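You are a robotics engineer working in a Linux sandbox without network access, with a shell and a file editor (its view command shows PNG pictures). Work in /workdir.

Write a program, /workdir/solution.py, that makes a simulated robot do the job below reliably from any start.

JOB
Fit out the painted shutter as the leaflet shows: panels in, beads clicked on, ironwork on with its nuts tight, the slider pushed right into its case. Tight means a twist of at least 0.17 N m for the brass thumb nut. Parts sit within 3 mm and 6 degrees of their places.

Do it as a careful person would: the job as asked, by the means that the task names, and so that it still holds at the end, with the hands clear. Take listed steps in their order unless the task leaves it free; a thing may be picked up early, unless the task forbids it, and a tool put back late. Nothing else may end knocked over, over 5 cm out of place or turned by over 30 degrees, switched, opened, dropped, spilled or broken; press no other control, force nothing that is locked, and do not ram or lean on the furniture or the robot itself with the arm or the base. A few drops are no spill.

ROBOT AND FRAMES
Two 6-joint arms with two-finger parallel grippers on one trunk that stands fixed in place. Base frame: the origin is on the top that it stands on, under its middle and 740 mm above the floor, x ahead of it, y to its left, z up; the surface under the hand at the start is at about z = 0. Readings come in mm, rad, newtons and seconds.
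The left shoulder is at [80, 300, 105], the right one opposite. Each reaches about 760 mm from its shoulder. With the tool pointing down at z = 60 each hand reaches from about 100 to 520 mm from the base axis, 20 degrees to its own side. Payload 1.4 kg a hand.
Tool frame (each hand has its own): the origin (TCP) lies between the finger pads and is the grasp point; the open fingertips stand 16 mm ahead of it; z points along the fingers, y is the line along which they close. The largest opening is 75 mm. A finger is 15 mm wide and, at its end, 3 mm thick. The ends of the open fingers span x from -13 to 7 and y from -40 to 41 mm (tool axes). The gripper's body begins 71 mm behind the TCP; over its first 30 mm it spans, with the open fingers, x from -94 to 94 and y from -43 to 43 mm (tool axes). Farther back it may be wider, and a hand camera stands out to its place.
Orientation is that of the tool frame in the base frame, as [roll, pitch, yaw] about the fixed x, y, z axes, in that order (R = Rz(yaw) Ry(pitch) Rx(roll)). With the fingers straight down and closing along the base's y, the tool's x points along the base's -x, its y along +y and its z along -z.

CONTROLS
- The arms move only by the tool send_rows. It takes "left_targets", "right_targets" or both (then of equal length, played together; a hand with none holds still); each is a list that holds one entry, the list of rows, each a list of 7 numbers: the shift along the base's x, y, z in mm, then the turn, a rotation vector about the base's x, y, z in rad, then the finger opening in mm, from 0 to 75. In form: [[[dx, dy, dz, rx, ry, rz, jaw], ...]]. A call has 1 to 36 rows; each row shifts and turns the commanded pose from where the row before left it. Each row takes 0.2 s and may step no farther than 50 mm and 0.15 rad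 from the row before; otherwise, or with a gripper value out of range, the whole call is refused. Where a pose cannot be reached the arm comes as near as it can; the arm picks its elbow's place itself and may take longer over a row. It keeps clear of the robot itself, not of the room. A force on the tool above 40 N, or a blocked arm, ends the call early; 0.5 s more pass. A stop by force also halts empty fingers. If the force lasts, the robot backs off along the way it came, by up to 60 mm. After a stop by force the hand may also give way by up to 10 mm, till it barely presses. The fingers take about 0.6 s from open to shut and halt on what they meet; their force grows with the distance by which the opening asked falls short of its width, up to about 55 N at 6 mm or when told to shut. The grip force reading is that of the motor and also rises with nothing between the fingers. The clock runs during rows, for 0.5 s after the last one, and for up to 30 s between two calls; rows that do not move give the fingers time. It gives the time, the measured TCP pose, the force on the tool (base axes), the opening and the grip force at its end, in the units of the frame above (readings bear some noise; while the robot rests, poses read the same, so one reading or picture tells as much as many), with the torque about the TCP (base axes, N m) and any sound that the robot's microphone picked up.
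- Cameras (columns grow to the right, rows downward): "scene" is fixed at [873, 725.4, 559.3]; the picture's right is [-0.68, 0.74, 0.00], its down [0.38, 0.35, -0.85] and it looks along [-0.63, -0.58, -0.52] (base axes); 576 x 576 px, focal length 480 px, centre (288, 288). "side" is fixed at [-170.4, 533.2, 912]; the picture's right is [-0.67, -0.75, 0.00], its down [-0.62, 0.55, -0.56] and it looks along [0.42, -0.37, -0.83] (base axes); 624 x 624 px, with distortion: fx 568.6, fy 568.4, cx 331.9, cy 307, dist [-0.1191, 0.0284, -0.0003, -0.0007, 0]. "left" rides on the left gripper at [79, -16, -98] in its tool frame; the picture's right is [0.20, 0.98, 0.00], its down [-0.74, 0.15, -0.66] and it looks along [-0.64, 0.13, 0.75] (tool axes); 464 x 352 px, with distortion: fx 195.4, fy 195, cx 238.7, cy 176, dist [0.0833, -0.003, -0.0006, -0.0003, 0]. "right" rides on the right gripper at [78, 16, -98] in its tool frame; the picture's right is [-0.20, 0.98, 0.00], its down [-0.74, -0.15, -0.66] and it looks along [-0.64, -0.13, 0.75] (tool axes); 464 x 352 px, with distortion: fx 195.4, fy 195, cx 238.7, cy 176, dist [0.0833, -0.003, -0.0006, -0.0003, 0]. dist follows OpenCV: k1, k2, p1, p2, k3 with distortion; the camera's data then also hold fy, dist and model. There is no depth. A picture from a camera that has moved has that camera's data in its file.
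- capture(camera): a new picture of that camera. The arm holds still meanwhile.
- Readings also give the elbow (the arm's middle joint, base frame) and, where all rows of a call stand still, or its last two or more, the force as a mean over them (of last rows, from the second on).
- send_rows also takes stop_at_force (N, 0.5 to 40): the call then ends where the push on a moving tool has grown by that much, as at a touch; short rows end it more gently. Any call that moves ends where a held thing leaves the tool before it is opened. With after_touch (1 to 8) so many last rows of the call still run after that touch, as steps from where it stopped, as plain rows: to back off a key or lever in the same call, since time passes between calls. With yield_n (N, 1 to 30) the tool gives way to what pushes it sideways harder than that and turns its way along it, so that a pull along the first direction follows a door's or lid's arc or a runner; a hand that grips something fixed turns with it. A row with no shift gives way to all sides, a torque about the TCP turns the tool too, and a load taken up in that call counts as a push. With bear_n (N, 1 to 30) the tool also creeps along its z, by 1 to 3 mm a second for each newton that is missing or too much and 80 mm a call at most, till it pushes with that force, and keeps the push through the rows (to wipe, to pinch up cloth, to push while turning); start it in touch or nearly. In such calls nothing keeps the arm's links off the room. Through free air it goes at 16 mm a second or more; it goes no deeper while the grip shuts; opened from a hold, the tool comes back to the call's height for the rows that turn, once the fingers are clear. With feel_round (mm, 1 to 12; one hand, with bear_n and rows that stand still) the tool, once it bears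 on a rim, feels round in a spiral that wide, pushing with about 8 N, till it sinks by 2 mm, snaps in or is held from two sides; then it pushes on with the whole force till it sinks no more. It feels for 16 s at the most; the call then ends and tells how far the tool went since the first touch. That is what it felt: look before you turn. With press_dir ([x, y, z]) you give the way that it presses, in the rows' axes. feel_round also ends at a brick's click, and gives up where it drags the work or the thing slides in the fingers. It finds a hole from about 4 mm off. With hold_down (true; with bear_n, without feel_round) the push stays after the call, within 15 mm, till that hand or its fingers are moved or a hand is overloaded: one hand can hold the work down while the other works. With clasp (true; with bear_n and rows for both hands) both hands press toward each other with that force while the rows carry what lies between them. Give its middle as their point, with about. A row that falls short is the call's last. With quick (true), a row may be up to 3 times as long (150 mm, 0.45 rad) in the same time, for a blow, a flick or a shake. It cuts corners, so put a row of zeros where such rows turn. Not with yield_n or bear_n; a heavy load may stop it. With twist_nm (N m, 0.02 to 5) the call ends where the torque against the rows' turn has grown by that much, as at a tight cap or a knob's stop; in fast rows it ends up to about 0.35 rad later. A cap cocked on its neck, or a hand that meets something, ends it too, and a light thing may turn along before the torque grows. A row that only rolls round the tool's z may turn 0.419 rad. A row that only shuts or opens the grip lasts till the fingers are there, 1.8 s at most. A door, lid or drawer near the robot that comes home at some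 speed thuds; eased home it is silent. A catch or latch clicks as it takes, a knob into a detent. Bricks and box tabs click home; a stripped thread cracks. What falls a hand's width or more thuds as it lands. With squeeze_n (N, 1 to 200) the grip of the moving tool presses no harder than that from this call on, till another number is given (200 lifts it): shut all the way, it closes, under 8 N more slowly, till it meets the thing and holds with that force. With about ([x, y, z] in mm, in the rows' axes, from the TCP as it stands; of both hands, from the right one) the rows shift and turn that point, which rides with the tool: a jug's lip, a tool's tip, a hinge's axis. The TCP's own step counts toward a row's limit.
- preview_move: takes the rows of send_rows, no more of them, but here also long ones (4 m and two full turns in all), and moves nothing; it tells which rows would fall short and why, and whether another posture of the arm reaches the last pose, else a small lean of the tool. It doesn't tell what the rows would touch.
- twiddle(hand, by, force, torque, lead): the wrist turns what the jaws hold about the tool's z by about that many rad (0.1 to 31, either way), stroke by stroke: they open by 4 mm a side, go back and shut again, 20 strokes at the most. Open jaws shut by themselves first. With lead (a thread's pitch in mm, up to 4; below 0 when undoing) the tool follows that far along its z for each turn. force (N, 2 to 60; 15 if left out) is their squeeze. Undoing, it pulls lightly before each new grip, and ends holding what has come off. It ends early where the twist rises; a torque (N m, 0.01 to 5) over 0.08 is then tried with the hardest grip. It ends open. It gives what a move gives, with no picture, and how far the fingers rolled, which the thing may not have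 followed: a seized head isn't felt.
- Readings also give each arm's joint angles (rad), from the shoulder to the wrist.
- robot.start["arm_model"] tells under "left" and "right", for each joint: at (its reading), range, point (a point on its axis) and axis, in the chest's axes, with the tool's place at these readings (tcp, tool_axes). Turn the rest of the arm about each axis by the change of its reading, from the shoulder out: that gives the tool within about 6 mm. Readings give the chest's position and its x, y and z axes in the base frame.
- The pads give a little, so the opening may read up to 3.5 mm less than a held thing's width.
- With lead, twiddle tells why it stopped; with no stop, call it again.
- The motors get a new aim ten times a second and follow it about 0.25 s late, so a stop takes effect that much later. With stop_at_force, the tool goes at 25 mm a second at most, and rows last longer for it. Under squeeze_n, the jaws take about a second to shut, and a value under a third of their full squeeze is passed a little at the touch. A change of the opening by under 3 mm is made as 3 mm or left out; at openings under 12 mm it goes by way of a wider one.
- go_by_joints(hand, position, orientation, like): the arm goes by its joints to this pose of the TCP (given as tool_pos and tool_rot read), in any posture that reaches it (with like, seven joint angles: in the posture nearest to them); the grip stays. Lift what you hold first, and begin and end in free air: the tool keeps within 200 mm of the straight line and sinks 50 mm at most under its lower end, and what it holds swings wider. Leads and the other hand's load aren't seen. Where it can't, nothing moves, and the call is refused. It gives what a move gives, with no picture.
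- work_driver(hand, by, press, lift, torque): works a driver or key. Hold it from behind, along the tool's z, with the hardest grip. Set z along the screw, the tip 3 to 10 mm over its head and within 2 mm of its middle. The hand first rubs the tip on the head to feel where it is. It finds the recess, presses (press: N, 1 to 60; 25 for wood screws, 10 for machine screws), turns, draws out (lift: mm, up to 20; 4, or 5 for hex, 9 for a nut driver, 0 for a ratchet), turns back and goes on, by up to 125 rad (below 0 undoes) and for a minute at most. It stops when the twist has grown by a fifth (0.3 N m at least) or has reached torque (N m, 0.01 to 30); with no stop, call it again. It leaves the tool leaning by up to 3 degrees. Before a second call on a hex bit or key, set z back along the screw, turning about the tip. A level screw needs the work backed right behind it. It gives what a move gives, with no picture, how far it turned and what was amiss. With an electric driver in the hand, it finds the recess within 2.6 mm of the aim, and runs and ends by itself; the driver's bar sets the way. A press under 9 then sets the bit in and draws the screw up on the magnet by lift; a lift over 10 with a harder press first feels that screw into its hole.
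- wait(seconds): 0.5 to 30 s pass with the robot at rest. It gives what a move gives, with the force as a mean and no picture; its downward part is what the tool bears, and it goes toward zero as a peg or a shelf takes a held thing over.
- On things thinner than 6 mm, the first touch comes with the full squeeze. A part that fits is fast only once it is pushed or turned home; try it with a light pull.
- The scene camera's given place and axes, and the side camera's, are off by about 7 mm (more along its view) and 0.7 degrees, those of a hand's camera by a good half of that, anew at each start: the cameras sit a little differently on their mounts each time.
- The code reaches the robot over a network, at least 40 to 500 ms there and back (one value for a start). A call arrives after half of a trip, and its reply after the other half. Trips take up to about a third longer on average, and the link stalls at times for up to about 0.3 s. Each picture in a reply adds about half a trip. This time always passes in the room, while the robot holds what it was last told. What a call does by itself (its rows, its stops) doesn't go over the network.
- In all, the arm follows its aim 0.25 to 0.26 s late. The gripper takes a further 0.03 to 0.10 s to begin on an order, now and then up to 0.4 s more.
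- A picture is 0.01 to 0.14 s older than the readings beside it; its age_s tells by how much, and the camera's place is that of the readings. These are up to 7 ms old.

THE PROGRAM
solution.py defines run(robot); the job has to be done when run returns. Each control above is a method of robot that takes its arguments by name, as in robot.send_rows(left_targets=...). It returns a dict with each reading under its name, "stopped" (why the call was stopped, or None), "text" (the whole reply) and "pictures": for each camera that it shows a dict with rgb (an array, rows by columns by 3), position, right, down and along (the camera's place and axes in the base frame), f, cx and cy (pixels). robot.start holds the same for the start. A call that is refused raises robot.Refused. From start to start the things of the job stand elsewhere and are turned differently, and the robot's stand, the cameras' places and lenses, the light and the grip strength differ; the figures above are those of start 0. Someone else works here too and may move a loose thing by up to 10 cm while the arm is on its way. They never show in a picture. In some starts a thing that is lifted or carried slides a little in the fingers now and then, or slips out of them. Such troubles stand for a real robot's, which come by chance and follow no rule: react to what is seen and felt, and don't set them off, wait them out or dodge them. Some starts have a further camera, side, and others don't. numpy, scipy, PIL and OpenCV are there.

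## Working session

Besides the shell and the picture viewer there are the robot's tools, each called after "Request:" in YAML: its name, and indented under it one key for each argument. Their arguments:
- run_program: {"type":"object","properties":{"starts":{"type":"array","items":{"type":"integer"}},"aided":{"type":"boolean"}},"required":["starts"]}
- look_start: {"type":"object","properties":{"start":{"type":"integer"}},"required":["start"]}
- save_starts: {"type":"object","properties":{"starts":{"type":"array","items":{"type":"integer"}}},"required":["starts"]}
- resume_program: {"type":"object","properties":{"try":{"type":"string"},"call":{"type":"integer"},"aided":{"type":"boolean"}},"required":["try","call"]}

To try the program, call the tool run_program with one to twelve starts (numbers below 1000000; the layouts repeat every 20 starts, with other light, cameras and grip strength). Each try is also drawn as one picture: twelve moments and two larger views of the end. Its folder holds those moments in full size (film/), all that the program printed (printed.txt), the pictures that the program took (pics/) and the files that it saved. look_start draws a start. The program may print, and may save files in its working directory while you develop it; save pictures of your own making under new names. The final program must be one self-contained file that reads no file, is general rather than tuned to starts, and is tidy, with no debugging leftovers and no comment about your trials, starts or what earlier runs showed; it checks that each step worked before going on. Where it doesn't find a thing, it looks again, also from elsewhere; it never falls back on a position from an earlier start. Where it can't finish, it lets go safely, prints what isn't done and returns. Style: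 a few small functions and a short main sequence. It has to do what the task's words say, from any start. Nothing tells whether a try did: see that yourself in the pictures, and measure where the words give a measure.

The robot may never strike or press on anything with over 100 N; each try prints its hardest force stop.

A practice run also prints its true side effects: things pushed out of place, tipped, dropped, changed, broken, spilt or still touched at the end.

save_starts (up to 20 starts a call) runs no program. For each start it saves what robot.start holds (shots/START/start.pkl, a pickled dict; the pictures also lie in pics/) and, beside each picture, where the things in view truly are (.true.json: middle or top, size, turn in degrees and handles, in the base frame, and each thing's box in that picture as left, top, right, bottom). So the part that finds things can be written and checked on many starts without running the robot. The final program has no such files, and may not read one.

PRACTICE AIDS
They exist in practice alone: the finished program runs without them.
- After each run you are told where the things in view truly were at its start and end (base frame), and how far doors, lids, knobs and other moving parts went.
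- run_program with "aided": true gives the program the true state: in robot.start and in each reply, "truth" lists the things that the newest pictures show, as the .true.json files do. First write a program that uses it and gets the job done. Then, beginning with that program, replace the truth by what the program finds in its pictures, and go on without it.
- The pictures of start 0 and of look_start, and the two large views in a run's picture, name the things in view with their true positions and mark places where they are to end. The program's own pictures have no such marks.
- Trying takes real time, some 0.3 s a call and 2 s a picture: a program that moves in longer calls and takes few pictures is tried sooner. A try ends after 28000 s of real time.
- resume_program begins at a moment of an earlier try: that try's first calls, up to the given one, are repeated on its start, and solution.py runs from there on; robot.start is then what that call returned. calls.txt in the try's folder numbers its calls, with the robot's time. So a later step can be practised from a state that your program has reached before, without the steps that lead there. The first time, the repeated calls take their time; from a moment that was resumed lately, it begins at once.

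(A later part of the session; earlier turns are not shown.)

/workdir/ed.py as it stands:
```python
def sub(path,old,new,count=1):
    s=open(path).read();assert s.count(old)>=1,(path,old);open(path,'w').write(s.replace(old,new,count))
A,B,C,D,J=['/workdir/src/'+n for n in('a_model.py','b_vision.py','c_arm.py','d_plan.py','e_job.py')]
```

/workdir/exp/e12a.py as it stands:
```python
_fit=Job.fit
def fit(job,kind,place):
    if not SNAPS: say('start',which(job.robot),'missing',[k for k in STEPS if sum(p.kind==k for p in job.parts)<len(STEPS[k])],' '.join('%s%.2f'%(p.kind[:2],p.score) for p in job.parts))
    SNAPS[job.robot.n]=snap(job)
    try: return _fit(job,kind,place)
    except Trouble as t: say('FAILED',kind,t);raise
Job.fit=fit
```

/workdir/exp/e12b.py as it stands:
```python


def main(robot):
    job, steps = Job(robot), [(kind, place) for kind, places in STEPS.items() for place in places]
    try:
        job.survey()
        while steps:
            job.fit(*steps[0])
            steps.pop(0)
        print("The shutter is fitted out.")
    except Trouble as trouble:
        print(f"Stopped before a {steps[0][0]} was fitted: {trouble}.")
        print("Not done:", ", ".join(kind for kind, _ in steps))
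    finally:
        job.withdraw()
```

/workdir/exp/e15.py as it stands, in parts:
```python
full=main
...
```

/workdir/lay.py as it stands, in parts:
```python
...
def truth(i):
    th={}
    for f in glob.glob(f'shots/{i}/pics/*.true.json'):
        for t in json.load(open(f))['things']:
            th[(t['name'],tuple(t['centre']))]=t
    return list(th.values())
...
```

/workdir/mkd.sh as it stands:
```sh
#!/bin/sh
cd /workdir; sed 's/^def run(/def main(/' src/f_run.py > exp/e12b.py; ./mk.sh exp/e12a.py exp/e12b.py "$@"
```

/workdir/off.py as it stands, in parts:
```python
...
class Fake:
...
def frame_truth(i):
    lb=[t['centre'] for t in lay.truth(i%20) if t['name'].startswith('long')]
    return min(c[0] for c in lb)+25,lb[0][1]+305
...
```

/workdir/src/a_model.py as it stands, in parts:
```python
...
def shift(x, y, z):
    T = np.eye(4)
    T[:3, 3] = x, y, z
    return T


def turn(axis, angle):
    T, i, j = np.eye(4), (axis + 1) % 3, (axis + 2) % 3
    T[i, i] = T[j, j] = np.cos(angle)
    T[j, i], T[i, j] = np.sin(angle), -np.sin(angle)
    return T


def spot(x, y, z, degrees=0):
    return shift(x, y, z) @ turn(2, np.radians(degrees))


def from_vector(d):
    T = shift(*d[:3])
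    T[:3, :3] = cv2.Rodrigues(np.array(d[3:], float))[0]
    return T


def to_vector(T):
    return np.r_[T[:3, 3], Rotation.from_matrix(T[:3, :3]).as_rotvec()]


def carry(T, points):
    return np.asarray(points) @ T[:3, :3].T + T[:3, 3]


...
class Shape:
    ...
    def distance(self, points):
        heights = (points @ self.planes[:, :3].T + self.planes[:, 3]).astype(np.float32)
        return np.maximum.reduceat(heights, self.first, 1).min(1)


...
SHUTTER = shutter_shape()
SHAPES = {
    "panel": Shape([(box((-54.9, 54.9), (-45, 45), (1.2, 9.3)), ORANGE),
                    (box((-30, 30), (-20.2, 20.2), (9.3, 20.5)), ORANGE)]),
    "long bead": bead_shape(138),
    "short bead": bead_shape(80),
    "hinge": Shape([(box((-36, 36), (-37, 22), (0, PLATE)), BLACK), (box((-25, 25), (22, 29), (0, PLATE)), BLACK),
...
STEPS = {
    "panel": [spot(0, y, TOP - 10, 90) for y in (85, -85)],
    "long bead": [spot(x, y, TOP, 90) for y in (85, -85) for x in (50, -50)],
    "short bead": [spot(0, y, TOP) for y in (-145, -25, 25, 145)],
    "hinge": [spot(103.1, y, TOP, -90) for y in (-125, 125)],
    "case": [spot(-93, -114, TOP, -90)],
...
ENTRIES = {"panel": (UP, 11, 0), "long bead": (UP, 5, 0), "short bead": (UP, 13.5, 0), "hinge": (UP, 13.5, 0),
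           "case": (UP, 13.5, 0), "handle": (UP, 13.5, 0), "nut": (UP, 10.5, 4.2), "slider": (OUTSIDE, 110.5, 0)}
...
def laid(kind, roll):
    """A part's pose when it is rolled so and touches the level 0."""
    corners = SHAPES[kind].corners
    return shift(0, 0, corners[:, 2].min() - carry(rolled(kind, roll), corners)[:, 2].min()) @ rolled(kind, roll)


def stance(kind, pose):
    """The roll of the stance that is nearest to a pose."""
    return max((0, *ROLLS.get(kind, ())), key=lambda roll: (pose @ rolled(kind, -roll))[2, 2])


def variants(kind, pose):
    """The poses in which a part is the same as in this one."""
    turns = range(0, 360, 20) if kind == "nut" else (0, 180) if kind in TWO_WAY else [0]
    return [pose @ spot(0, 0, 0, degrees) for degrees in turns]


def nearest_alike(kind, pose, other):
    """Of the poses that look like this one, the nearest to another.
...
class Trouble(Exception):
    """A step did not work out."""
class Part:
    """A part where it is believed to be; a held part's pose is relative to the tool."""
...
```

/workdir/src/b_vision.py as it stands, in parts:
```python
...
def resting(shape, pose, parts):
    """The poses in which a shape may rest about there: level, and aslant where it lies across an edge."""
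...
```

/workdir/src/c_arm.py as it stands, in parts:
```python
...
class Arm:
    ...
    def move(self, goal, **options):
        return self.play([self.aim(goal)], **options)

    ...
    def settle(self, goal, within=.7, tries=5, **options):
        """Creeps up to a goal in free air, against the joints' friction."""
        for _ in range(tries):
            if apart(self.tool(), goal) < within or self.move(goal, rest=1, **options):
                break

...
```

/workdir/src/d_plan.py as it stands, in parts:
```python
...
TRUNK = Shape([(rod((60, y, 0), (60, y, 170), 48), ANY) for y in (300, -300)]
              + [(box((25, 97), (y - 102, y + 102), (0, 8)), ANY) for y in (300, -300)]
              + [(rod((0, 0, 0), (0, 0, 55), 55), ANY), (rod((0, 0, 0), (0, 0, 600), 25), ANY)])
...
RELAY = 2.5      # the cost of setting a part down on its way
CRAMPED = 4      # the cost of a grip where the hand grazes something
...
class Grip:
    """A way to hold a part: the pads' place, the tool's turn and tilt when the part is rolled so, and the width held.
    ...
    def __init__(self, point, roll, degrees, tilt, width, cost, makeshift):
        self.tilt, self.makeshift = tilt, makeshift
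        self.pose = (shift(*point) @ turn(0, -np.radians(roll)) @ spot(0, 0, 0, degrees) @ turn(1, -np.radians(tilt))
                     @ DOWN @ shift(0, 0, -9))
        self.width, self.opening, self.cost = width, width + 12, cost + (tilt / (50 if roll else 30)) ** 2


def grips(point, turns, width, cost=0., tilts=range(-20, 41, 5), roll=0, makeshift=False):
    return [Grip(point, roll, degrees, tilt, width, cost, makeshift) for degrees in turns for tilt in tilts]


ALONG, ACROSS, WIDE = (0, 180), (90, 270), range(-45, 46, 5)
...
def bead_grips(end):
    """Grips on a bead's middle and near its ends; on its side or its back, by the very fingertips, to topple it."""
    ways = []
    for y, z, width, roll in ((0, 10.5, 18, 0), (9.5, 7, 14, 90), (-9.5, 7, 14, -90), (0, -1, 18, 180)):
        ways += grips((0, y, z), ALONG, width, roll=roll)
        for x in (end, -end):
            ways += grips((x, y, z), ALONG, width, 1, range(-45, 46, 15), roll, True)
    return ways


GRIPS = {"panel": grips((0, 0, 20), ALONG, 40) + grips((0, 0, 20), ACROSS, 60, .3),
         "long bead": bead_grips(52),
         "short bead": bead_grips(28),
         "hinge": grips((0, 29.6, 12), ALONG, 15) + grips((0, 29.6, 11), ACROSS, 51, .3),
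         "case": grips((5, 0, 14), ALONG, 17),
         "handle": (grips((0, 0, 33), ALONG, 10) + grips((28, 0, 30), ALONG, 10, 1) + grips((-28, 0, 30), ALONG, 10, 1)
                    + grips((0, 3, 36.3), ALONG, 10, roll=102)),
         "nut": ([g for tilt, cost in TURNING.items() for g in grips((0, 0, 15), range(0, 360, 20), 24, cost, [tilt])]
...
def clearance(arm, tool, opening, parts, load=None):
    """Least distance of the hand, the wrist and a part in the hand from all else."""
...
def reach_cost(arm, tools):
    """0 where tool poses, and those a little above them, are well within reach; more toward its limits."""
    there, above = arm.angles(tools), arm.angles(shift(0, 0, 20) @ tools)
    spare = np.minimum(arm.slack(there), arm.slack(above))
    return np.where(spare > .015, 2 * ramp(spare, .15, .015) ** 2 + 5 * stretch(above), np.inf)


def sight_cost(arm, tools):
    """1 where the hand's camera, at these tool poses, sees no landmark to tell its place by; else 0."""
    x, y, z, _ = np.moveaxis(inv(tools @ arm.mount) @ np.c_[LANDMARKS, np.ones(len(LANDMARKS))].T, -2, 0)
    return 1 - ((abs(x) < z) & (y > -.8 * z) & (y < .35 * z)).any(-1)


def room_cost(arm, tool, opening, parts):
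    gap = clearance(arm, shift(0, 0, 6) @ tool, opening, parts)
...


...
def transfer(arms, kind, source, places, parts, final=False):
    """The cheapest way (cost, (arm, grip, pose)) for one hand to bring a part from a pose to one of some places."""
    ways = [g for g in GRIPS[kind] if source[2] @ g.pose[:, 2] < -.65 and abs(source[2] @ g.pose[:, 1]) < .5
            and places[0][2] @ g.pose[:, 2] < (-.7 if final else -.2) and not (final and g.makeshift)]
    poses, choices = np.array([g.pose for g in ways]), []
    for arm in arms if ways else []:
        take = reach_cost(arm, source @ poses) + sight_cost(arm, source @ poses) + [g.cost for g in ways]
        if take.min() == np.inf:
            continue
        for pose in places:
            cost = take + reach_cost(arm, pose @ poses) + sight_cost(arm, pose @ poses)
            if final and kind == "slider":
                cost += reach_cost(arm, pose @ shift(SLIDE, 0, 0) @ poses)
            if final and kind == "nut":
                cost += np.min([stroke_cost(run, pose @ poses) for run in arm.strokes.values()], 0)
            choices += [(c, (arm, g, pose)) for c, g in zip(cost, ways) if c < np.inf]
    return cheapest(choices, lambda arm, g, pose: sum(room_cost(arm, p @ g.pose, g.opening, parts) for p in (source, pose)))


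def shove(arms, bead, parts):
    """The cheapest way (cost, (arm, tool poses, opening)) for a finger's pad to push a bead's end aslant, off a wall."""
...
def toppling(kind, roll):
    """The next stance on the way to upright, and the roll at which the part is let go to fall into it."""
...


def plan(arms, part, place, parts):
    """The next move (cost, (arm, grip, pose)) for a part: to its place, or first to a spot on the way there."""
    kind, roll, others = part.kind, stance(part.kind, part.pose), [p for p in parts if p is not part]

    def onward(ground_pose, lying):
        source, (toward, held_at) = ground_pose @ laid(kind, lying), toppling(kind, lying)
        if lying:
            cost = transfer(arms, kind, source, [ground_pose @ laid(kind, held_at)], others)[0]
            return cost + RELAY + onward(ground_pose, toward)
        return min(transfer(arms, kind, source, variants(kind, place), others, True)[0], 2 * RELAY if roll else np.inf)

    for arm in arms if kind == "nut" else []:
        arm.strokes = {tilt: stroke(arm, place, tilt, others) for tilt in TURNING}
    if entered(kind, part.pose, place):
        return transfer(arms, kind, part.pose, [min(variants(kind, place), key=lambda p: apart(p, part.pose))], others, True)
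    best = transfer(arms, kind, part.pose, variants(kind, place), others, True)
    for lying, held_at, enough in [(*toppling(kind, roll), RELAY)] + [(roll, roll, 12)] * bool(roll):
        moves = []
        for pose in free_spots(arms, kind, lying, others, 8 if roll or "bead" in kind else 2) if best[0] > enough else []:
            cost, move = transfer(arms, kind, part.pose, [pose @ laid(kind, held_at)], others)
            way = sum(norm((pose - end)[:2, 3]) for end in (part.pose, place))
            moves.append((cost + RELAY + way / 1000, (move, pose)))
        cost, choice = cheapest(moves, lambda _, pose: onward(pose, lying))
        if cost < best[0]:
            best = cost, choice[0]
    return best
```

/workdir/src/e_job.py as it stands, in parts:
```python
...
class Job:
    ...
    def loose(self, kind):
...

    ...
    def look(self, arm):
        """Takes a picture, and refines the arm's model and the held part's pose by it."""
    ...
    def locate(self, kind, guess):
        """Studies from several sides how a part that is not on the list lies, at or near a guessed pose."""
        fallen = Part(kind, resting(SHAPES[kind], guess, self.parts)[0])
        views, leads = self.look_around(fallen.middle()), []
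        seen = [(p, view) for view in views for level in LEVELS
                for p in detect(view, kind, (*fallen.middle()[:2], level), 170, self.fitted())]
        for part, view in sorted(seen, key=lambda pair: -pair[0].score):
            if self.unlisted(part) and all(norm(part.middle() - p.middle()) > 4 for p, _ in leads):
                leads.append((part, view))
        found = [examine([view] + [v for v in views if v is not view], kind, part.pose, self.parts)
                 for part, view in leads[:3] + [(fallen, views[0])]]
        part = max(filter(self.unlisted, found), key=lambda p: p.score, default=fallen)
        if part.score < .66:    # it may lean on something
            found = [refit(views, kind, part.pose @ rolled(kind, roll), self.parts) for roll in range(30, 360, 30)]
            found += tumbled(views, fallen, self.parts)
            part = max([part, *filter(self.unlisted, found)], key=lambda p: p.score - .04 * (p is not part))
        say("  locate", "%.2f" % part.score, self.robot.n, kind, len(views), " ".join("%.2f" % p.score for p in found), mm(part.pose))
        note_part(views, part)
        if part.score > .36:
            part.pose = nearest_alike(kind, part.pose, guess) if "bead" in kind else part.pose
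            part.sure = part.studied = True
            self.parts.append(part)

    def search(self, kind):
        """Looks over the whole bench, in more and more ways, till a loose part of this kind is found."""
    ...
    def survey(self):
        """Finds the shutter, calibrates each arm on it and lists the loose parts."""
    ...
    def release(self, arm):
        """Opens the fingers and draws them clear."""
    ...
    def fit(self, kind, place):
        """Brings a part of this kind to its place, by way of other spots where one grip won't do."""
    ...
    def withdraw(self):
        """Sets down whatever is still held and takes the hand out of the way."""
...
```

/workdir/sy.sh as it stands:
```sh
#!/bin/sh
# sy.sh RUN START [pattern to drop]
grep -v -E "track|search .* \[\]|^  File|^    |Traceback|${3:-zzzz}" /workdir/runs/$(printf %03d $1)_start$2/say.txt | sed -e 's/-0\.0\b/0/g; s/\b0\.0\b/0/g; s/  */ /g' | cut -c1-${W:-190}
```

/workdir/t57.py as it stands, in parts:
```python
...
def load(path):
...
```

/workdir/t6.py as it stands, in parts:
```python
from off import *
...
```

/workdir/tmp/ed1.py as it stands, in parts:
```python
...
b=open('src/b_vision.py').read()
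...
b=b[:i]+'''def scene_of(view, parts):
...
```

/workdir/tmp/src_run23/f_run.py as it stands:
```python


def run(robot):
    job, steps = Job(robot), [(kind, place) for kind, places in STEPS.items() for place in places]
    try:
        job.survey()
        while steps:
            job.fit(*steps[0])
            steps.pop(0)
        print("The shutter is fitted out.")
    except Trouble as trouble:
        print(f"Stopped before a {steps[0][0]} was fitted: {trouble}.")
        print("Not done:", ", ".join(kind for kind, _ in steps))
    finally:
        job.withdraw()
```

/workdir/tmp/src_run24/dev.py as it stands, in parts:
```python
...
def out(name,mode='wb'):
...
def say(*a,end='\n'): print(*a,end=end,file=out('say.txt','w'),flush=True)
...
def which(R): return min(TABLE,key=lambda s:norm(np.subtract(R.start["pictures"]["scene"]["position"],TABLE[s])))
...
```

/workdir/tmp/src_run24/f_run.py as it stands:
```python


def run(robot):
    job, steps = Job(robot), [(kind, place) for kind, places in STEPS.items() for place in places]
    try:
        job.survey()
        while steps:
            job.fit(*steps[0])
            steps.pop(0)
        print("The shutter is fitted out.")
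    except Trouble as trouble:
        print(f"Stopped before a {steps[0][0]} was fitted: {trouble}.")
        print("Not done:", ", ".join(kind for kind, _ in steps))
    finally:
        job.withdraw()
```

Request:
save_starts:
  starts: [200,201,202,203,204,205,206,207,208,209,210,211,212,213,214,215,216,217,218,219]

```text
shots/200: start.pkl, pics/000_scene.true.json, pics/000_right.true.json, pics/000_left.true.json, pics/000_side.true.json
shots/201: start.pkl, pics/000_scene.true.json, pics/000_right.true.json, pics/000_left.true.json, pics/000_side.true.json
shots/202: start.pkl, pics/000_scene.true.json, pics/000_right.true.json, pics/000_left.true.json, pics/000_side.true.json
shots/203: start.pkl, pics/000_scene.true.json, pics/000_right.true.json, pics/000_left.true.json, pics/000_side.true.json
shots/204: start.pkl, pics/000_scene.true.json, pics/000_right.true.json, pics/000_left.true.json, pics/000_side.true.json
shots/205: start.pkl, pics/000_scene.true.json, pics/000_right.true.json, pics/000_left.true.json, pics/000_side.true.json
shots/206: start.pkl, pics/000_scene.true.json, pics/000_right.true.json, pics/000_left.true.json, pics/000_side.true.json
shots/207: start.pkl, pics/000_scene.true.json, pics/000_right.true.json, pics/000_left.true.json, pics/000_side.true.json
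shots/208: start.pkl, pics/000_scene.true.json, pics/000_right.true.json, pics/000_left.true.json, pics/000_side.true.json
shots/209: start.pkl, pics/000_scene.true.json, pics/000_right.true.json, pics/000_left.true.json, pics/000_side.true.json
shots/210: start.pkl, pics/000_scene.true.json, pics/000_right.true.json, pics/000_left.true.json, pics/000_side.true.json
shots/211: start.pkl, pics/000_scene.true.json, pics/000_right.true.json, pics/000_left.true.json, pics/000_side.true.json
shots/212: start.pkl, pics/000_scene.true.json, pics/000_right.true.json, pics/000_left.true.json, pics/000_side.true.json
shots/213: start.pkl, pics/000_scene.true.json, pics/000_right.true.json, pics/000_left.true.json, pics/000_side.true.json
shots/214: start.pkl, pics/000_scene.true.json, pics/000_right.true.json, pics/000_left.true.json, pics/000_side.true.json
shots/215: start.pkl, pics/000_scene.true.json, pics/000_right.true.json, pics/000_left.true.json, pics/000_side.true.json
shots/216: start.pkl, pics/000_scene.true.json, pics/000_right.true.json, pics/000_left.true.json, pics/000_side.true.json
shots/217: start.pkl, pics/000_scene.true.json, pics/000_right.true.json, pics/000_left.true.json, pics/000_side.true.json
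shots/218: start.pkl, pics/000_scene.true.json, pics/000_right.true.json, pics/000_left.true.json, pics/000_side.true.json
shots/219: start.pkl, pics/000_scene.true.json, pics/000_right.true.json, pics/000_left.true.json, pics/000_side.true.json
```

```bash
cd /workdir; grep -n -A12 "def true_parts" t6.py | cut -c1-200
```

```text
3:def true_parts(st):
4-    fx,fy=frame_truth(st);out=[]
5-    for t in lay.truth(st%20):
6-        n=t['name'];k=NAMES.get(n[:3]) or n.split()[-1]
7-        out.append((k,t['centre'][0]-fx,t['centre'][1]-fy,t['yaw']))
8-    return out
9-if __name__=='__main__':
10-  st=int(sys.argv[1]);R,arms,views=calib(4,st,False);T=true_parts(st)
11-  for i,v in enumerate(views['left']+views['right']):
12-    t=time.time();out=[]
13-    mid=v.pose[:2,3]+v.pose[:2,2]*200
14-    for kind in PLANS:
15-        for p in detect(v,kind,mid,280):
```

```bash
cd /workdir && cat > t65.py <<'E'
from off import *
import os
def things(st):
    T=lay.truth(st);lb=[t['centre'] for t in T if t['name'].startswith('long')];fx,fy=frame_truth(st)
    return fx,fy,[(t['name'],t['centre'][0]-fx,t['centre'][1]-fy,t['centre'][2],t['yaw'],t.get('tilt',0),t['size']) for t in T]
if __name__=='__main__':
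    S=1.1;im=np.full((620,1250,3),255,np.uint8);P=lambda x,y:(int(660-y*S),int(300-x*S))
    for q in (((-150,-449),(229,449)),((-125,-200),(125,200))):cv2.rectangle(im,P(*q[0]),P(*q[1]),(0,0,200),1)
    for st in sorted(map(int,os.listdir('shots'))):
        fx,fy,T=things(st)
        for y in(300,-300):cv2.circle(im,P(60-fx,y-fy),3,(0,0,0),-1)
        for n,x,y,z,yaw,tilt,size in T:
            a=np.radians(yaw);R=np.array([[np.cos(a),-np.sin(a)],[np.sin(a),np.cos(a)]])
            q=[(x,y)+R@(np.array(size[:2])*k/2) for k in np.array([[1,1],[1,-1],[-1,-1],[-1,1]])]
            col={'ora':(0,120,255),'bla':(0,0,0),'lon':(200,200,0),'sho':(200,160,0),'tow':(120,120,120),'bra':(0,200,200)}.get(n[:3],(255,0,255))
            cv2.polylines(im,[np.array([P(*p) for p in q])],True,col,1)
            if tilt>2 or x<-135 and n[:3] in('sho','ora','bla'):print(st,n.split()[0],n.split()[-1],'(%.0f %.0f %.0f) yaw %.0f tilt %d foot %.0f'%(x,y,z,yaw,tilt,np.hypot(x-60+fx,y-300+fy)))
    cv2.imwrite('v/a.png',im)
E
python t65.py | head -40
```

```text
1 short strip (-201 202 7) yaw 2 tilt 0 foot 106
2 short strip (-163 122 9) yaw -153 tilt 90 foot 154
3 short strip (-171 183 12) yaw -29 tilt 11 foot 96
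5 short strip (-160 185 13) yaw 13 tilt 21 foot 366
6 short strip (-203 115 7) yaw -3 tilt 0 foot 136
10 orange panel (36 461 19) yaw 66 tilt 7 foot 328
10 short strip (-203 146 7) yaw -157 tilt 0 foot 200
12 short strip (-217 164 7) yaw 81 tilt 0 foot 178
14 short strip (-149 149 16) yaw -177 tilt 0 foot 146
16 orange panel (31 487 17) yaw -80 tilt 5 foot 360
16 short strip (-173 203 12) yaw 144 tilt 10 foot 125
17 orange panel (43 476 17) yaw -113 tilt 6 foot 316
17 short strip (-187 166 12) yaw -81 tilt 7 foot 378
19 short strip (-167 155 9) yaw 7 tilt 90 foot 128
201 short strip (-201 202 7) yaw 2 tilt 0 foot 106
202 short strip (-163 122 9) yaw -153 tilt 90 foot 154
203 short strip (-171 183 12) yaw -29 tilt 11 foot 96
205 short strip (-160 185 13) yaw 13 tilt 21 foot 366
206 short strip (-203 115 7) yaw -3 tilt 0 foot 136
210 orange panel (36 461 19) yaw 66 tilt 7 foot 328
210 short strip (-203 146 7) yaw -157 tilt 0 foot 200
212 short strip (-217 164 7) yaw 81 tilt 0 foot 178
214 short strip (-149 149 16) yaw -177 tilt 0 foot 146
216 orange panel (31 487 17) yaw -80 tilt 5 foot 360
216 short strip (-173 203 12) yaw 144 tilt 10 foot 125
217 orange panel (43 476 17) yaw -113 tilt 6 foot 316
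217 short strip (-187 166 12) yaw -81 tilt 7 foot 378
219 short strip (-167 155 9) yaw 7 tilt 90 foot 128
```

View /workdir/v/a.png

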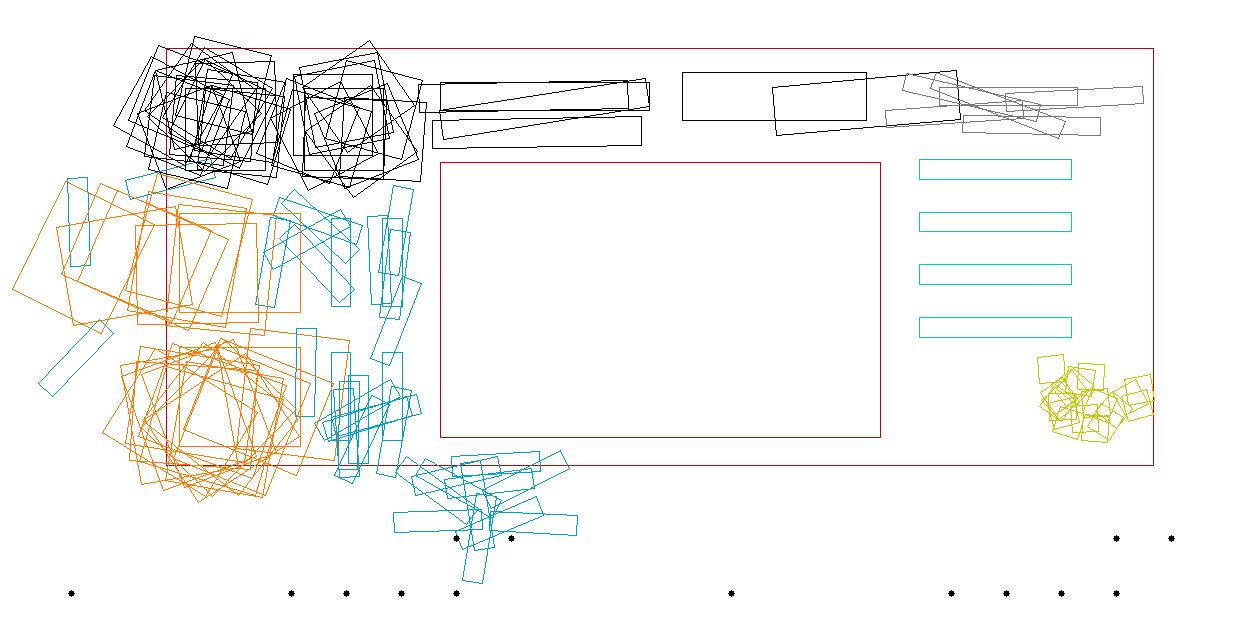

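```bash
cd /workdir && cat > t66.py <<'E'
"""Monte Carlo: short bead near the left foot. python t66.py N [seed]"""
from off import *
def job_at(fx,fy):
    job=Job(Fake(pickle.load(open('shots/15/start.pkl','rb'))))
    for a in job.arms:a.stand=shift(-fx,-fy,0)@a.foot
    job.parts=[Part(k,p) for k in('panel','long bead') for p in STEPS[k]]+[Part('short bead',p) for p in STEPS['short bead'][:3]]
    for p in job.parts:p.fitted=True
    job.parts+=[Part('hinge',spot(160,290,9,20)),Part('hinge',spot(165,400,9,70)),Part('handle',spot(185,105,9,90)),Part('case',spot(185,-105,9,90))]
    return job
def cases(n,seed):
    rng=np.random.default_rng(seed)
    for st in(1,2,3,5,6,10,12,14,16,17,19):
        fx,fy=frame_truth(st);t=min((t for t in lay.truth(st) if t['name'][:3]=='sho'),key=lambda t:t['centre'][0])
        yield st,fx,fy,t['centre'][0]-fx,t['centre'][1]-fy,t['yaw']+90,90*(t['tilt']>60)
    while n:
        fx,fy=frame_truth(rng.integers(20));x,y=rng.uniform(-220,-145),rng.uniform(110,210);h=rng.uniform(0,180);roll=90*(rng.random()<.2)
        pose=spot(x,y,0,h);sk=carry(pose,SHAPES['short bead'].skin)
        if SHUTTER.distance(sk*(1,1,0)+(0,0,15)).min()>0 and TRUNK.distance(sk*(1,1,0)+(fx,fy,4)).min()>0 and np.hypot(x+fx-60,y+fy-300)<220:
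            n-=1;yield -1,fx,fy,x,y,h,roll
if __name__=='__main__':
  res=[]
  for st,fx,fy,x,y,h,roll in cases(int(sys.argv[1]),int(sys.argv[2]) if len(sys.argv)>2 else 0):
    job=job_at(fx,fy);b=Part('short bead',resting(SHAPES['short bead'],spot(x,y,0,h)@laid('short bead',roll),[])[-1]);others=job.parts[:];job.parts.append(b)
    t=time.time();cost,mv=plan(job.arms,b,STEPS['short bead'][3],job.parts);t=time.time()-t
    if mv:
        arm,g,pose=mv;tool=b.pose@g.pose;gap=clearance(arm,tool,g.opening,others);cr=room_cost(arm,tool,g.opening,others)
        sv=shove(job.arms,b,others)[0] if cr>CRAMPED and abs(b.pose[2,0])<=.08 else np.inf
        o='%s x%.0f tilt %d open %d gap %.1f cramp %.1f %s'%(arm.name[0],carry(g.pose,(0,0,9))[0],g.tilt,g.opening,gap,cr,'SHOVE %.1f'%sv if sv<cr else '')
    else:gap,o=-99,'NONE'
    res.append(gap)
    if gap<2.5:print(st,'(%d %d) h%d r%d foot %d cost %.1f'%(x,y,h,roll,np.hypot(x+fx-60,y+fy-300),cost),o,'%.0fs'%t,flush=True)
  res=np.array(res);print(len(res),'good',(res>=2.5).sum(),'marginal',((res<2.5)&(res>=0)).sum(),'bad',(res<0).sum())
E
time timeout 560 python t66.py 30 | head -50
```

```text
3 (-171 183) h61 r0 foot 96 cost 24.0 l x0 tilt 0 open 30 gap -30.6 cramp 24.0 SHOVE 8.4 3s
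5 (-160 185) h103 r0 foot 365 cost 0.2 r x0 tilt 10 open 30 gap 1.5 cramp 0.0  0s
14 (-149 149) h-87 r0 foot 146 cost 4.1 r x0 tilt 35 open 30 gap 0.7 cramp 0.1  3s
16 (-173 203) h234 r0 foot 124 cost 13.4 l x28 tilt 0 open 30 gap -2.8 cramp 9.7 SHOVE 3.9 4s
-1 (-165 127) h155 r0 foot 116 cost 15.4 l x-28 tilt -30 open 30 gap -6.2 cramp 10.7  3s
-1 (-188 112) h22 r0 foot 189 cost 0.0 l x0 tilt 0 open 30 gap 1.9 cramp 0.0  0s
-1 (-168 175) h123 r0 foot 147 cost 0.0 l x0 tilt -5 open 30 gap 1.3 cramp 0.0  0s
-1 (-178 169) h152 r90 foot 89 cost 10.4 l x-28 tilt -30 open 26 gap -4.2 cramp 3.0  7s
-1 (-155 198) h91 r0 foot 117 cost 15.3 l x-28 tilt -30 open 30 gap -3.3 cramp 10.6 SHOVE 8.1 4s
-1 (-182 184) h31 r0 foot 131 cost 5.7 l x28 tilt 0 open 30 gap 2.0 cramp 2.0  3s
-1 (-184 201) h137 r0 foot 89 cost 17.3 l x-28 tilt -15 open 30 gap -4.7 cramp 13.3 SHOVE 10.4 3s
-1 (-166 156) h91 r0 foot 205 cost 1.7 l x0 tilt 0 open 30 gap -1.2 cramp 1.7  0s
-1 (-161 158) h76 r0 foot 205 cost 0.0 l x0 tilt 0 open 30 gap 2.2 cramp 0.0  0s
-1 (-182 185) h164 r0 foot 171 cost 0.0 l x0 tilt -5 open 30 gap 2.3 cramp 0.0  0s
-1 (-195 127) h121 r0 foot 91 cost 9.8 r x-28 tilt 30 open 30 gap -6.5 cramp 5.1 SHOVE 2.7 4s
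-1 (-166 200) h61 r0 foot 101 cost 5.9 l x28 tilt -30 open 30 gap -1.7 cramp 1.1  3s
41 good 25 marginal 7 bad 9
real	1m18.828s
user	1m17.646s
sys	0m0.122s
```

```bash
cd /workdir && cat > t67.py <<'E'
from t66 import *
def fam(roll,xs,dz,yaws,rolls,margin,tilts=range(-45,46,15)):
    y,z,w={0:(0,10.5,18),90:(9.5,7,14)}[roll];out=[]
    for x,d,a,r,t in itertools.product(xs,(0,180),yaws,rolls,tilts):
        g=Grip((x,y+dz*(roll==90),z+dz*(roll==0)),roll+r,d+a,t,w,0,True);g.opening=w+margin;out.append(g)
    return out
F={'now':((0,28,-28),0,[0],[0],12),'fine':((0,14,-14,28,-28,34,-34),0,[0],[0],12,range(-45,46,5)),'narrow':((0,28,-28),0,[0],[0],8),'high':((0,28,-28),2.5,[0],[0],12),
   'roll':((0,28,-28),0,[0],[0,12,-12],12),'roll25':((0,28,-28),0,[0],[0,12,-12,25,-25],12),'all':((0,28,-28,34,-34),2,[0],[0,12,-12],9)}
print(' '.join('%7s'%k for k in F))
for st,fx,fy,x,y,h,roll in cases(50,0):
    job=job_at(fx,fy);b=Part('short bead',resting(SHAPES['short bead'],spot(x,y,0,h)@laid('short bead',roll),[])[-1]);o=[]
    for k,f in F.items():
        G=fam(roll,*f);T=b.pose@np.array([g.pose for g in G]);best=-99
        for arm in job.arms:
            rc=reach_cost(arm,T)
            for g,t,c in zip(G,T,rc):
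                if c<6 and best<4:best=max(best,clearance(arm,t,g.opening,job.parts))
        o.append(best)
        if o[0]>=1.5:break
    if o[0]<1.5:print(' '.join('%7.1f'%v for v in o),' ',st,'(%d %d) h%d r%d foot %d'%(x,y,h,roll,np.hypot(x+fx-60,y+fy-300)),flush=True)
E
time timeout 560 python t67.py | head -40
```

```text
    now    fine  narrow    high    roll  roll25     all
   -8.3    -2.3    -8.3    -8.4    -1.3     0.5     2.5   3 (-171 183) h61 r0 foot 96
    1.3     2.1     2.2     3.5     4.0     4.0     5.2   14 (-149 149) h-87 r0 foot 146
   -2.8    -1.4    -2.8    -3.7     5.1     6.3     5.2   16 (-173 203) h234 r0 foot 124
   -2.7    -0.1    -2.7    -0.6     0.8     3.0     1.6   -1 (-165 127) h155 r0 foot 116
   -4.2    -0.3    -4.2    -1.7    -1.5     0.0     0.2   -1 (-178 169) h152 r90 foot 89
   -0.0     0.4     1.0     1.1     1.2     1.7     3.7   -1 (-155 198) h91 r0 foot 117
   -4.7    -4.4    -4.7    -4.7    -2.3    -2.3    -0.2   -1 (-184 201) h137 r0 foot 89
   -0.4    -0.2     1.6     0.0     1.3     1.3     3.0   -1 (-166 156) h91 r0 foot 205
   -1.2     3.7    -1.0    -2.5    -1.2     0.8    -1.2   -1 (-156 123) h126 r0 foot 126
   -1.4     3.9    -1.4    -1.4     0.9     0.9     3.6   -1 (-195 127) h121 r0 foot 91
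   -1.7    -0.4    -2.3     0.5     2.4     2.4     4.1   -1 (-166 200) h61 r0 foot 101
   -3.6    -1.7    -3.6    -1.7     2.7     2.7     5.0   -1 (-176 163) h120 r0 foot 92
   -5.0    -0.7    -5.0    -6.0     1.1     1.1     3.4   -1 (-147 177) h95 r0 foot 120
   -1.7     2.0    -0.4    -1.8     9.8     9.8     9.8   -1 (-183 157) h46 r90 foot 87
    0.8     1.3     0.1     1.8     4.2     4.2     4.7   -1 (-147 170) h92 r0 foot 135
real	0m6.137s
user	0m6.197s
sys	0m0.114s
```

```bash
cd /workdir && cp -r src tmp/src_run26 && python - <<'E'
from ed import *
sub(D,'''        self.width, self.opening, self.cost = width, width + 12, cost + (tilt / (50 if roll else 30)) ** 2
''','''        self.width, self.opening = width, width + (9 if makeshift else 12)
        self.cost = cost + (tilt / (50 if abs(roll) > 30 else 30)) ** 2
''')
sub(D,'''    """Grips on a bead's middle and near its ends; on its side or its back, by the very fingertips, to topple it."""
    ways = []
    for y, z, width, roll in ((0, 10.5, 18, 0), (9.5, 7, 14, 90), (-9.5, 7, 14, -90), (0, -1, 18, 180)):
        ways += grips((0, y, z), ALONG, width, roll=roll)
        for x in (end, -end):
            ways += grips((x, y, z), ALONG, width, 1, range(-45, 46, 15), roll, True)
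    return ways
''','''    """Grips on a bead's middle, in each stance; for tight spots also higher ones, near its ends and leaning aside."""
    ways = []
    for y, z, width, roll in ((0, 10.5, 18, 0), (9.5, 7, 14, 90), (-9.5, 7, 14, -90), (0, -1, 18, 180)):
        ways += grips((0, y, z), ALONG, width, roll=roll)
        for x, lean in itertools.product((0, end, -end), (0, 12, -12)):
            point = (x, 1.2 * y, z + 2 * (roll == 0))
            ways += grips(point, ALONG, width, 1 + abs(lean) / 15, range(-45, 46, 15), roll + lean, True)
    return ways
''')
sub(D,'bead_grips(28)','bead_grips(33)')
E
time timeout 560 python t66.py 30 | head -50
```

```text
3 (-171 183) h61 r0 foot 96 cost 7.7 l x33 tilt -30 open 27 gap 1.6 cramp 2.2  7s
5 (-160 185) h103 r0 foot 365 cost 0.2 r x0 tilt 10 open 30 gap 1.5 cramp 0.0  0s
-1 (-165 127) h155 r0 foot 116 cost 11.0 l x0 tilt -30 open 27 gap -3.7 cramp 5.5  9s
-1 (-188 112) h22 r0 foot 189 cost 0.0 l x0 tilt 0 open 30 gap 1.9 cramp 0.0  0s
-1 (-168 175) h123 r0 foot 147 cost 0.0 l x0 tilt -5 open 30 gap 1.3 cramp 0.0  0s
-1 (-178 169) h152 r90 foot 89 cost 10.5 l x0 tilt -30 open 23 gap -3.0 cramp 5.6  6s
-1 (-184 201) h137 r0 foot 89 cost 5.8 r x-33 tilt 30 open 27 gap -0.2 cramp 0.1  8s
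-1 (-166 156) h91 r0 foot 205 cost 1.7 l x0 tilt 0 open 30 gap -1.2 cramp 1.7  0s
-1 (-161 158) h76 r0 foot 205 cost 0.0 l x0 tilt 0 open 30 gap 2.2 cramp 0.0  0s
-1 (-182 185) h164 r0 foot 171 cost 0.0 l x0 tilt -5 open 30 gap 2.3 cramp 0.0  0s
-1 (-195 127) h121 r0 foot 91 cost 5.6 l x-33 tilt -15 open 27 gap 1.0 cramp 1.6  9s
41 good 30 marginal 7 bad 4
real	2m13.824s
user	2m13.097s
sys	0m0.072s
```

```bash
cd /workdir && python - <<'E'
from ed import *
sub(D,'''            point = (x, 1.2 * y, z + 2 * (roll == 0))
            ways += grips(point, ALONG, width, 1 + abs(lean) / 15, range(-45, 46, 15), roll + lean, True)
''','''            ways += grips((x, y, z if roll else z + 2), ALONG, width, 1 + abs(lean) / 15, WIDE[::3], roll + lean, True)
''')
sub(D,'''    """Grips on a bead's middle, in each stance; for tight spots also higher ones, near its ends and leaning aside."""''',
'''    """Grips on a bead's middle, in each stance; for tight spots also ones near its ends and leaning aside."""''')
sub(D,'''         "hinge": grips((0, 29.6, 12), ALONG, 15) + grips((0, 29.6, 11), ACROSS, 51, .3),
''','''         "hinge": (grips((0, 29.6, 12), ALONG, 15) + grips((0, 29.6, 11), ACROSS, 51, .3)
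                   + grips((0, 27, 9.8), [90], 51, 1, range(-10, 31, 10), -50, True)),
''')
sub(D,'''                    + grips((0, 3, 36.3), ALONG, 10, roll=102)),''','''                    + grips((0, 3, 36.3), ALONG, 10, tilts=WIDE, roll=102)),''')
sub(D,'''    ways = [g for g in GRIPS[kind] if source[2] @ g.pose[:, 2] < -.65 and abs(source[2] @ g.pose[:, 1]) < .5
            and places[0][2] @ g.pose[:, 2] < (-.7 if final else -.2) and not (final and g.makeshift)]
''','''    ways = [g for g in GRIPS[kind] if source[2] @ g.pose[:, 2] < -.65
            and places[0][2] @ g.pose[:, 2] < (-.7 if final else -.2) and not (final and g.makeshift)]
''')
sub(D,'''        take = reach_cost(arm, source @ poses) + sight_cost(arm, source @ poses) + [g.cost for g in ways]
''','''        take = reach_cost(arm, source @ poses) + sight_cost(arm, source @ poses)
        take += [g.cost + 6 * (abs(source[2] @ g.pose[:, 1]) > .5) for g in ways]
''')
sub(D,'''    for lying, held_at, enough in [(*toppling(kind, roll), RELAY)] + [(roll, roll, 12)] * bool(roll):
''','''    slant = np.degrees(np.arctan2(*part.pose[2, 1:3]))
    for lying, held_at, enough in (*toppling(kind, roll), RELAY), (roll, roll or slant / 2, 12):
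''')
E
cat > t68.py <<'E'
from t66 import *
def pv(v):return from_vector(np.array(v)/(1,1,1,57.3,57.3,57.3))
for st,kind,pose in ((19,'hinge',pv((127.1,127.1,35.5,-40.5,40.6,-83.2))),(17,'hinge',spot(130,142,32,-90)@turn(0,-.8)),(7,'hinge',spot(130,-120,32,-90)@turn(0,-.8)),(0,'hinge',spot(127,-120,35,-90)@turn(0,-.95)),
   (19,'handle',pv((-215,93,24,-89,85,-44))),(4,'case',spot(-138,-60,25,-90)@turn(0,.7))):
    job=job_at(*frame_truth(st));job.parts=[p for p in job.parts if p.kind!=kind];b=Part(kind,pose);job.parts.append(b);t=time.time()
    c,m=plan(job.arms,b,STEPS[kind][-1],job.parts)
    print(st,kind,'%.1f'%c,m and (m[0].name,m[1].tilt,m[1].makeshift,to_vector(m[2])*(1,1,1,57.3,57.3,57.3),'gap %.1f'%clearance(m[0],pose@m[1].pose,m[1].opening,job.parts[:-1])),'%.0fs'%(time.time()-t))
E
python t68.py
```

```text
19 hinge 4.0 ('left', 20, True, array([  87.7,  282.3,   22.5,  -12.6,   30.5, -132.2]), 'gap 5.5') 1s
17 hinge 4.1 ('right', 20, True, array([ -2.9, 280. ,  20.9, -18. ,  18. , -88.7]), 'gap 4.8') 2s
7 hinge 10.5 ('right', 0, True, array([-215.,   40.,    0.,    0.,    0.,    0.]), 'gap 2.9') 1s
0 hinge 4.8 ('right', 20, True, array([-215. ,   -3.4,   14.1,  -27.2,    0. ,    0. ]), 'gap 4.5') 1s
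19 handle inf None 0s
4 case 6.2 ('right', 15, False, array([ -93. , -114. ,   36.7,    0. ,    0. ,  -90. ]), 'gap 6.3') 1s
```

```bash
cd /workdir && cat > t69.py <<'E'
from t66 import *
def pv(v):return from_vector(np.array(v)/(1,1,1,57.3,57.3,57.3))
job=job_at(*frame_truth(19));pose=pv((-215,93,24,-89,85,-44));print(pose[:3,:3]*10,stance('handle',pose),job.arms[0].stand[:3,3])
G=[g for g in GRIPS['handle'] if pose[2]@g.pose[:,2]<-.65]
for a in job.arms:
    rc=reach_cost(a,pose@np.array([g.pose for g in G]));print(a.name,len(G),[(g.tilt,round(c,1),round(float(room_cost(a,pose@g.pose,22,[])),1)) for g,c in zip(G,rc.tolist()) if c<99][:12])
E
python t69.py; W=200 ./sy.sh 26 119 "track|mistrust" | tail -8 | cut -c1-60,150-; tail -30 runs/026_start119/say.txt | grep locate | sed 's/.*(/(/'
```

```text
[[ 1.1 -4.8  8.7]
 [-9.9  0.5  1.5]
 [-1.1 -8.8 -4.6]] 0 [-267.  235.    0.]
 at grip (-0.4 1.0 0.8 -0.2 0 0.1) width 10.5 (-0.4 1.0 0.9 
 INJECT go (np.float64(-7.8), np.float64(-5.2), 0)
 TROUBLE 479 let go on purpose F[ 0.8 -1.1 0.3] w75.1 
 locate 0.61 486 handle 3 0.19 0.21 0.11 0.04 0.02 0.02 0.0224.9 -89.4 85.4 -44.0)
 TROUBLE 486 it is out of reach F[ 0.4 -0.3 -1. ] w75.1 
 locate 0.29 493 handle 3 0.32 0.17 0.12 0.08 0.04 0.06 0.0914.5 75.9 85.9 66.9)
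OVERTIME
calls 494 previews 41 cpu 1007 waited 942 wall 2401 sim 1667
(-87.4 -109.3 47.6 2.5 2.5 -90.0)
(-215.8 93.2 24.9 -89.4 85.4 -44.0)
(-218.8 93.1 14.5 75.9 85.9 66.9)Traceback (most recent call last):
  File "/workdir/t69.py", line 6, in <module>
    rc=reach_cost(a,pose@np.array([g.pose for g in G]));print(a.name,len(G),[(g.tilt,round(c,1),round(float(room_cost(a,pose@g.pose,22,[])),1)) for g,c in zip(G,rc.tolist()) if c<99][:12])
                    ~~~~^~~~~~~~~~~~~~~~~~~~~~~~~~~~~~
ValueError: matmul: Input operand 1 has a mismatch in its core dimension 0, with gufunc signature (n?,k),(k,m?)->(n?,m?) (size 0 is different from 4)
```

```bash
cd /workdir && python - <<'E'
from ed import *
sub(J,'''            part.pose = nearest_alike(kind, part.pose, guess) if "bead" in kind else part.pose
''','''            part.pose = (nearest_alike(kind, part.pose, guess) if "bead" in kind
                         else max(variants(kind, part.pose), key=lambda pose: pose[2, 1]))    # rolled as its stances are
''')
E
sed -i 's/pose=pv((-215,93,24,-89,85,-44));/pose=pv((-215,93,24,-89,85,-44))@spot(0,0,0,180);/' t69.py; python t69.py | tail -2
cat > exp/e16.py <<'E'
full=main
FAULT=[]
_insert=Job.insert
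def insert(job,arm,place,peck):
    if not FAULT: return _insert(job,arm,place,peck)
    mode,peck=FAULT.pop();say('  INJECT',mode,peck)
    kind=arm.held.kind;job.look(arm);goal=shift(*peck[:2],0)@place@inv(arm.held.pose)
    arm.settle(shift(0,0,ENTRIES[kind][1]+6)@goal,1);arm.move(shift(0,0,ENTRIES[kind][1]-3)@goal,stop_at_force=10);job.release(arm)
    raise Trouble('let go on purpose')
Job.insert=insert
def main(R):
    global WALL
    WALL=1500;job=Job(R);job.survey();st=which(R)
    while len(job.loose('short bead'))<4 and R.n<60:
        n=len(job.loose('short bead'));job.loose=lambda kind:Job.loose(job,kind)[n:];job.search('short bead');del job.loose
    bead=min(job.loose('short bead'),key=lambda p:p.pose[0,3]);rest=[p for p in job.parts if p is not bead]
    job.loose=lambda kind:[p for p in Job.loose(job,kind) if all(p is not q for q in rest)]
    try: job.fit('short bead',STEPS['short bead'][3])
    except Trouble as t: print('FAILED',t);job.withdraw()
    del job.loose
    if st in(17,19,3,5):
        try: FAULT[:]=[('go',(21,3,0))];job.fit('hinge',STEPS['hinge'][st>10])
        except Trouble as t: print('FAILED hinge',t)
    job.withdraw()
E
./mkd.sh exp/e16.py; python -c "import solution"
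```

```text
left 36 [(-45, 0.1, 24.0), (-40, 0.0, 24.0), (-35, 0.0, 24.0), (-30, 0.5, 24.0), (-35, 1.3, 24.0), (-30, 0.4, 24.0), (-25, 0.0, 24.0), (-20, 0.0, 23.1), (-15, 0.0, 3.1), (-10, 0.0, 0.0), (-5, 0.0, 0.0), (0, 0.0, 0.0)]
right 36 [(5, 3.5, 0.0), (10, 0.4, 0.0), (15, 0.0, 0.0), (20, 0.0, 0.0), (25, 0.0, 2.6), (30, 0.0, 18.7), (35, 0.0, 13.5), (40, 0.0, 9.2)]
```

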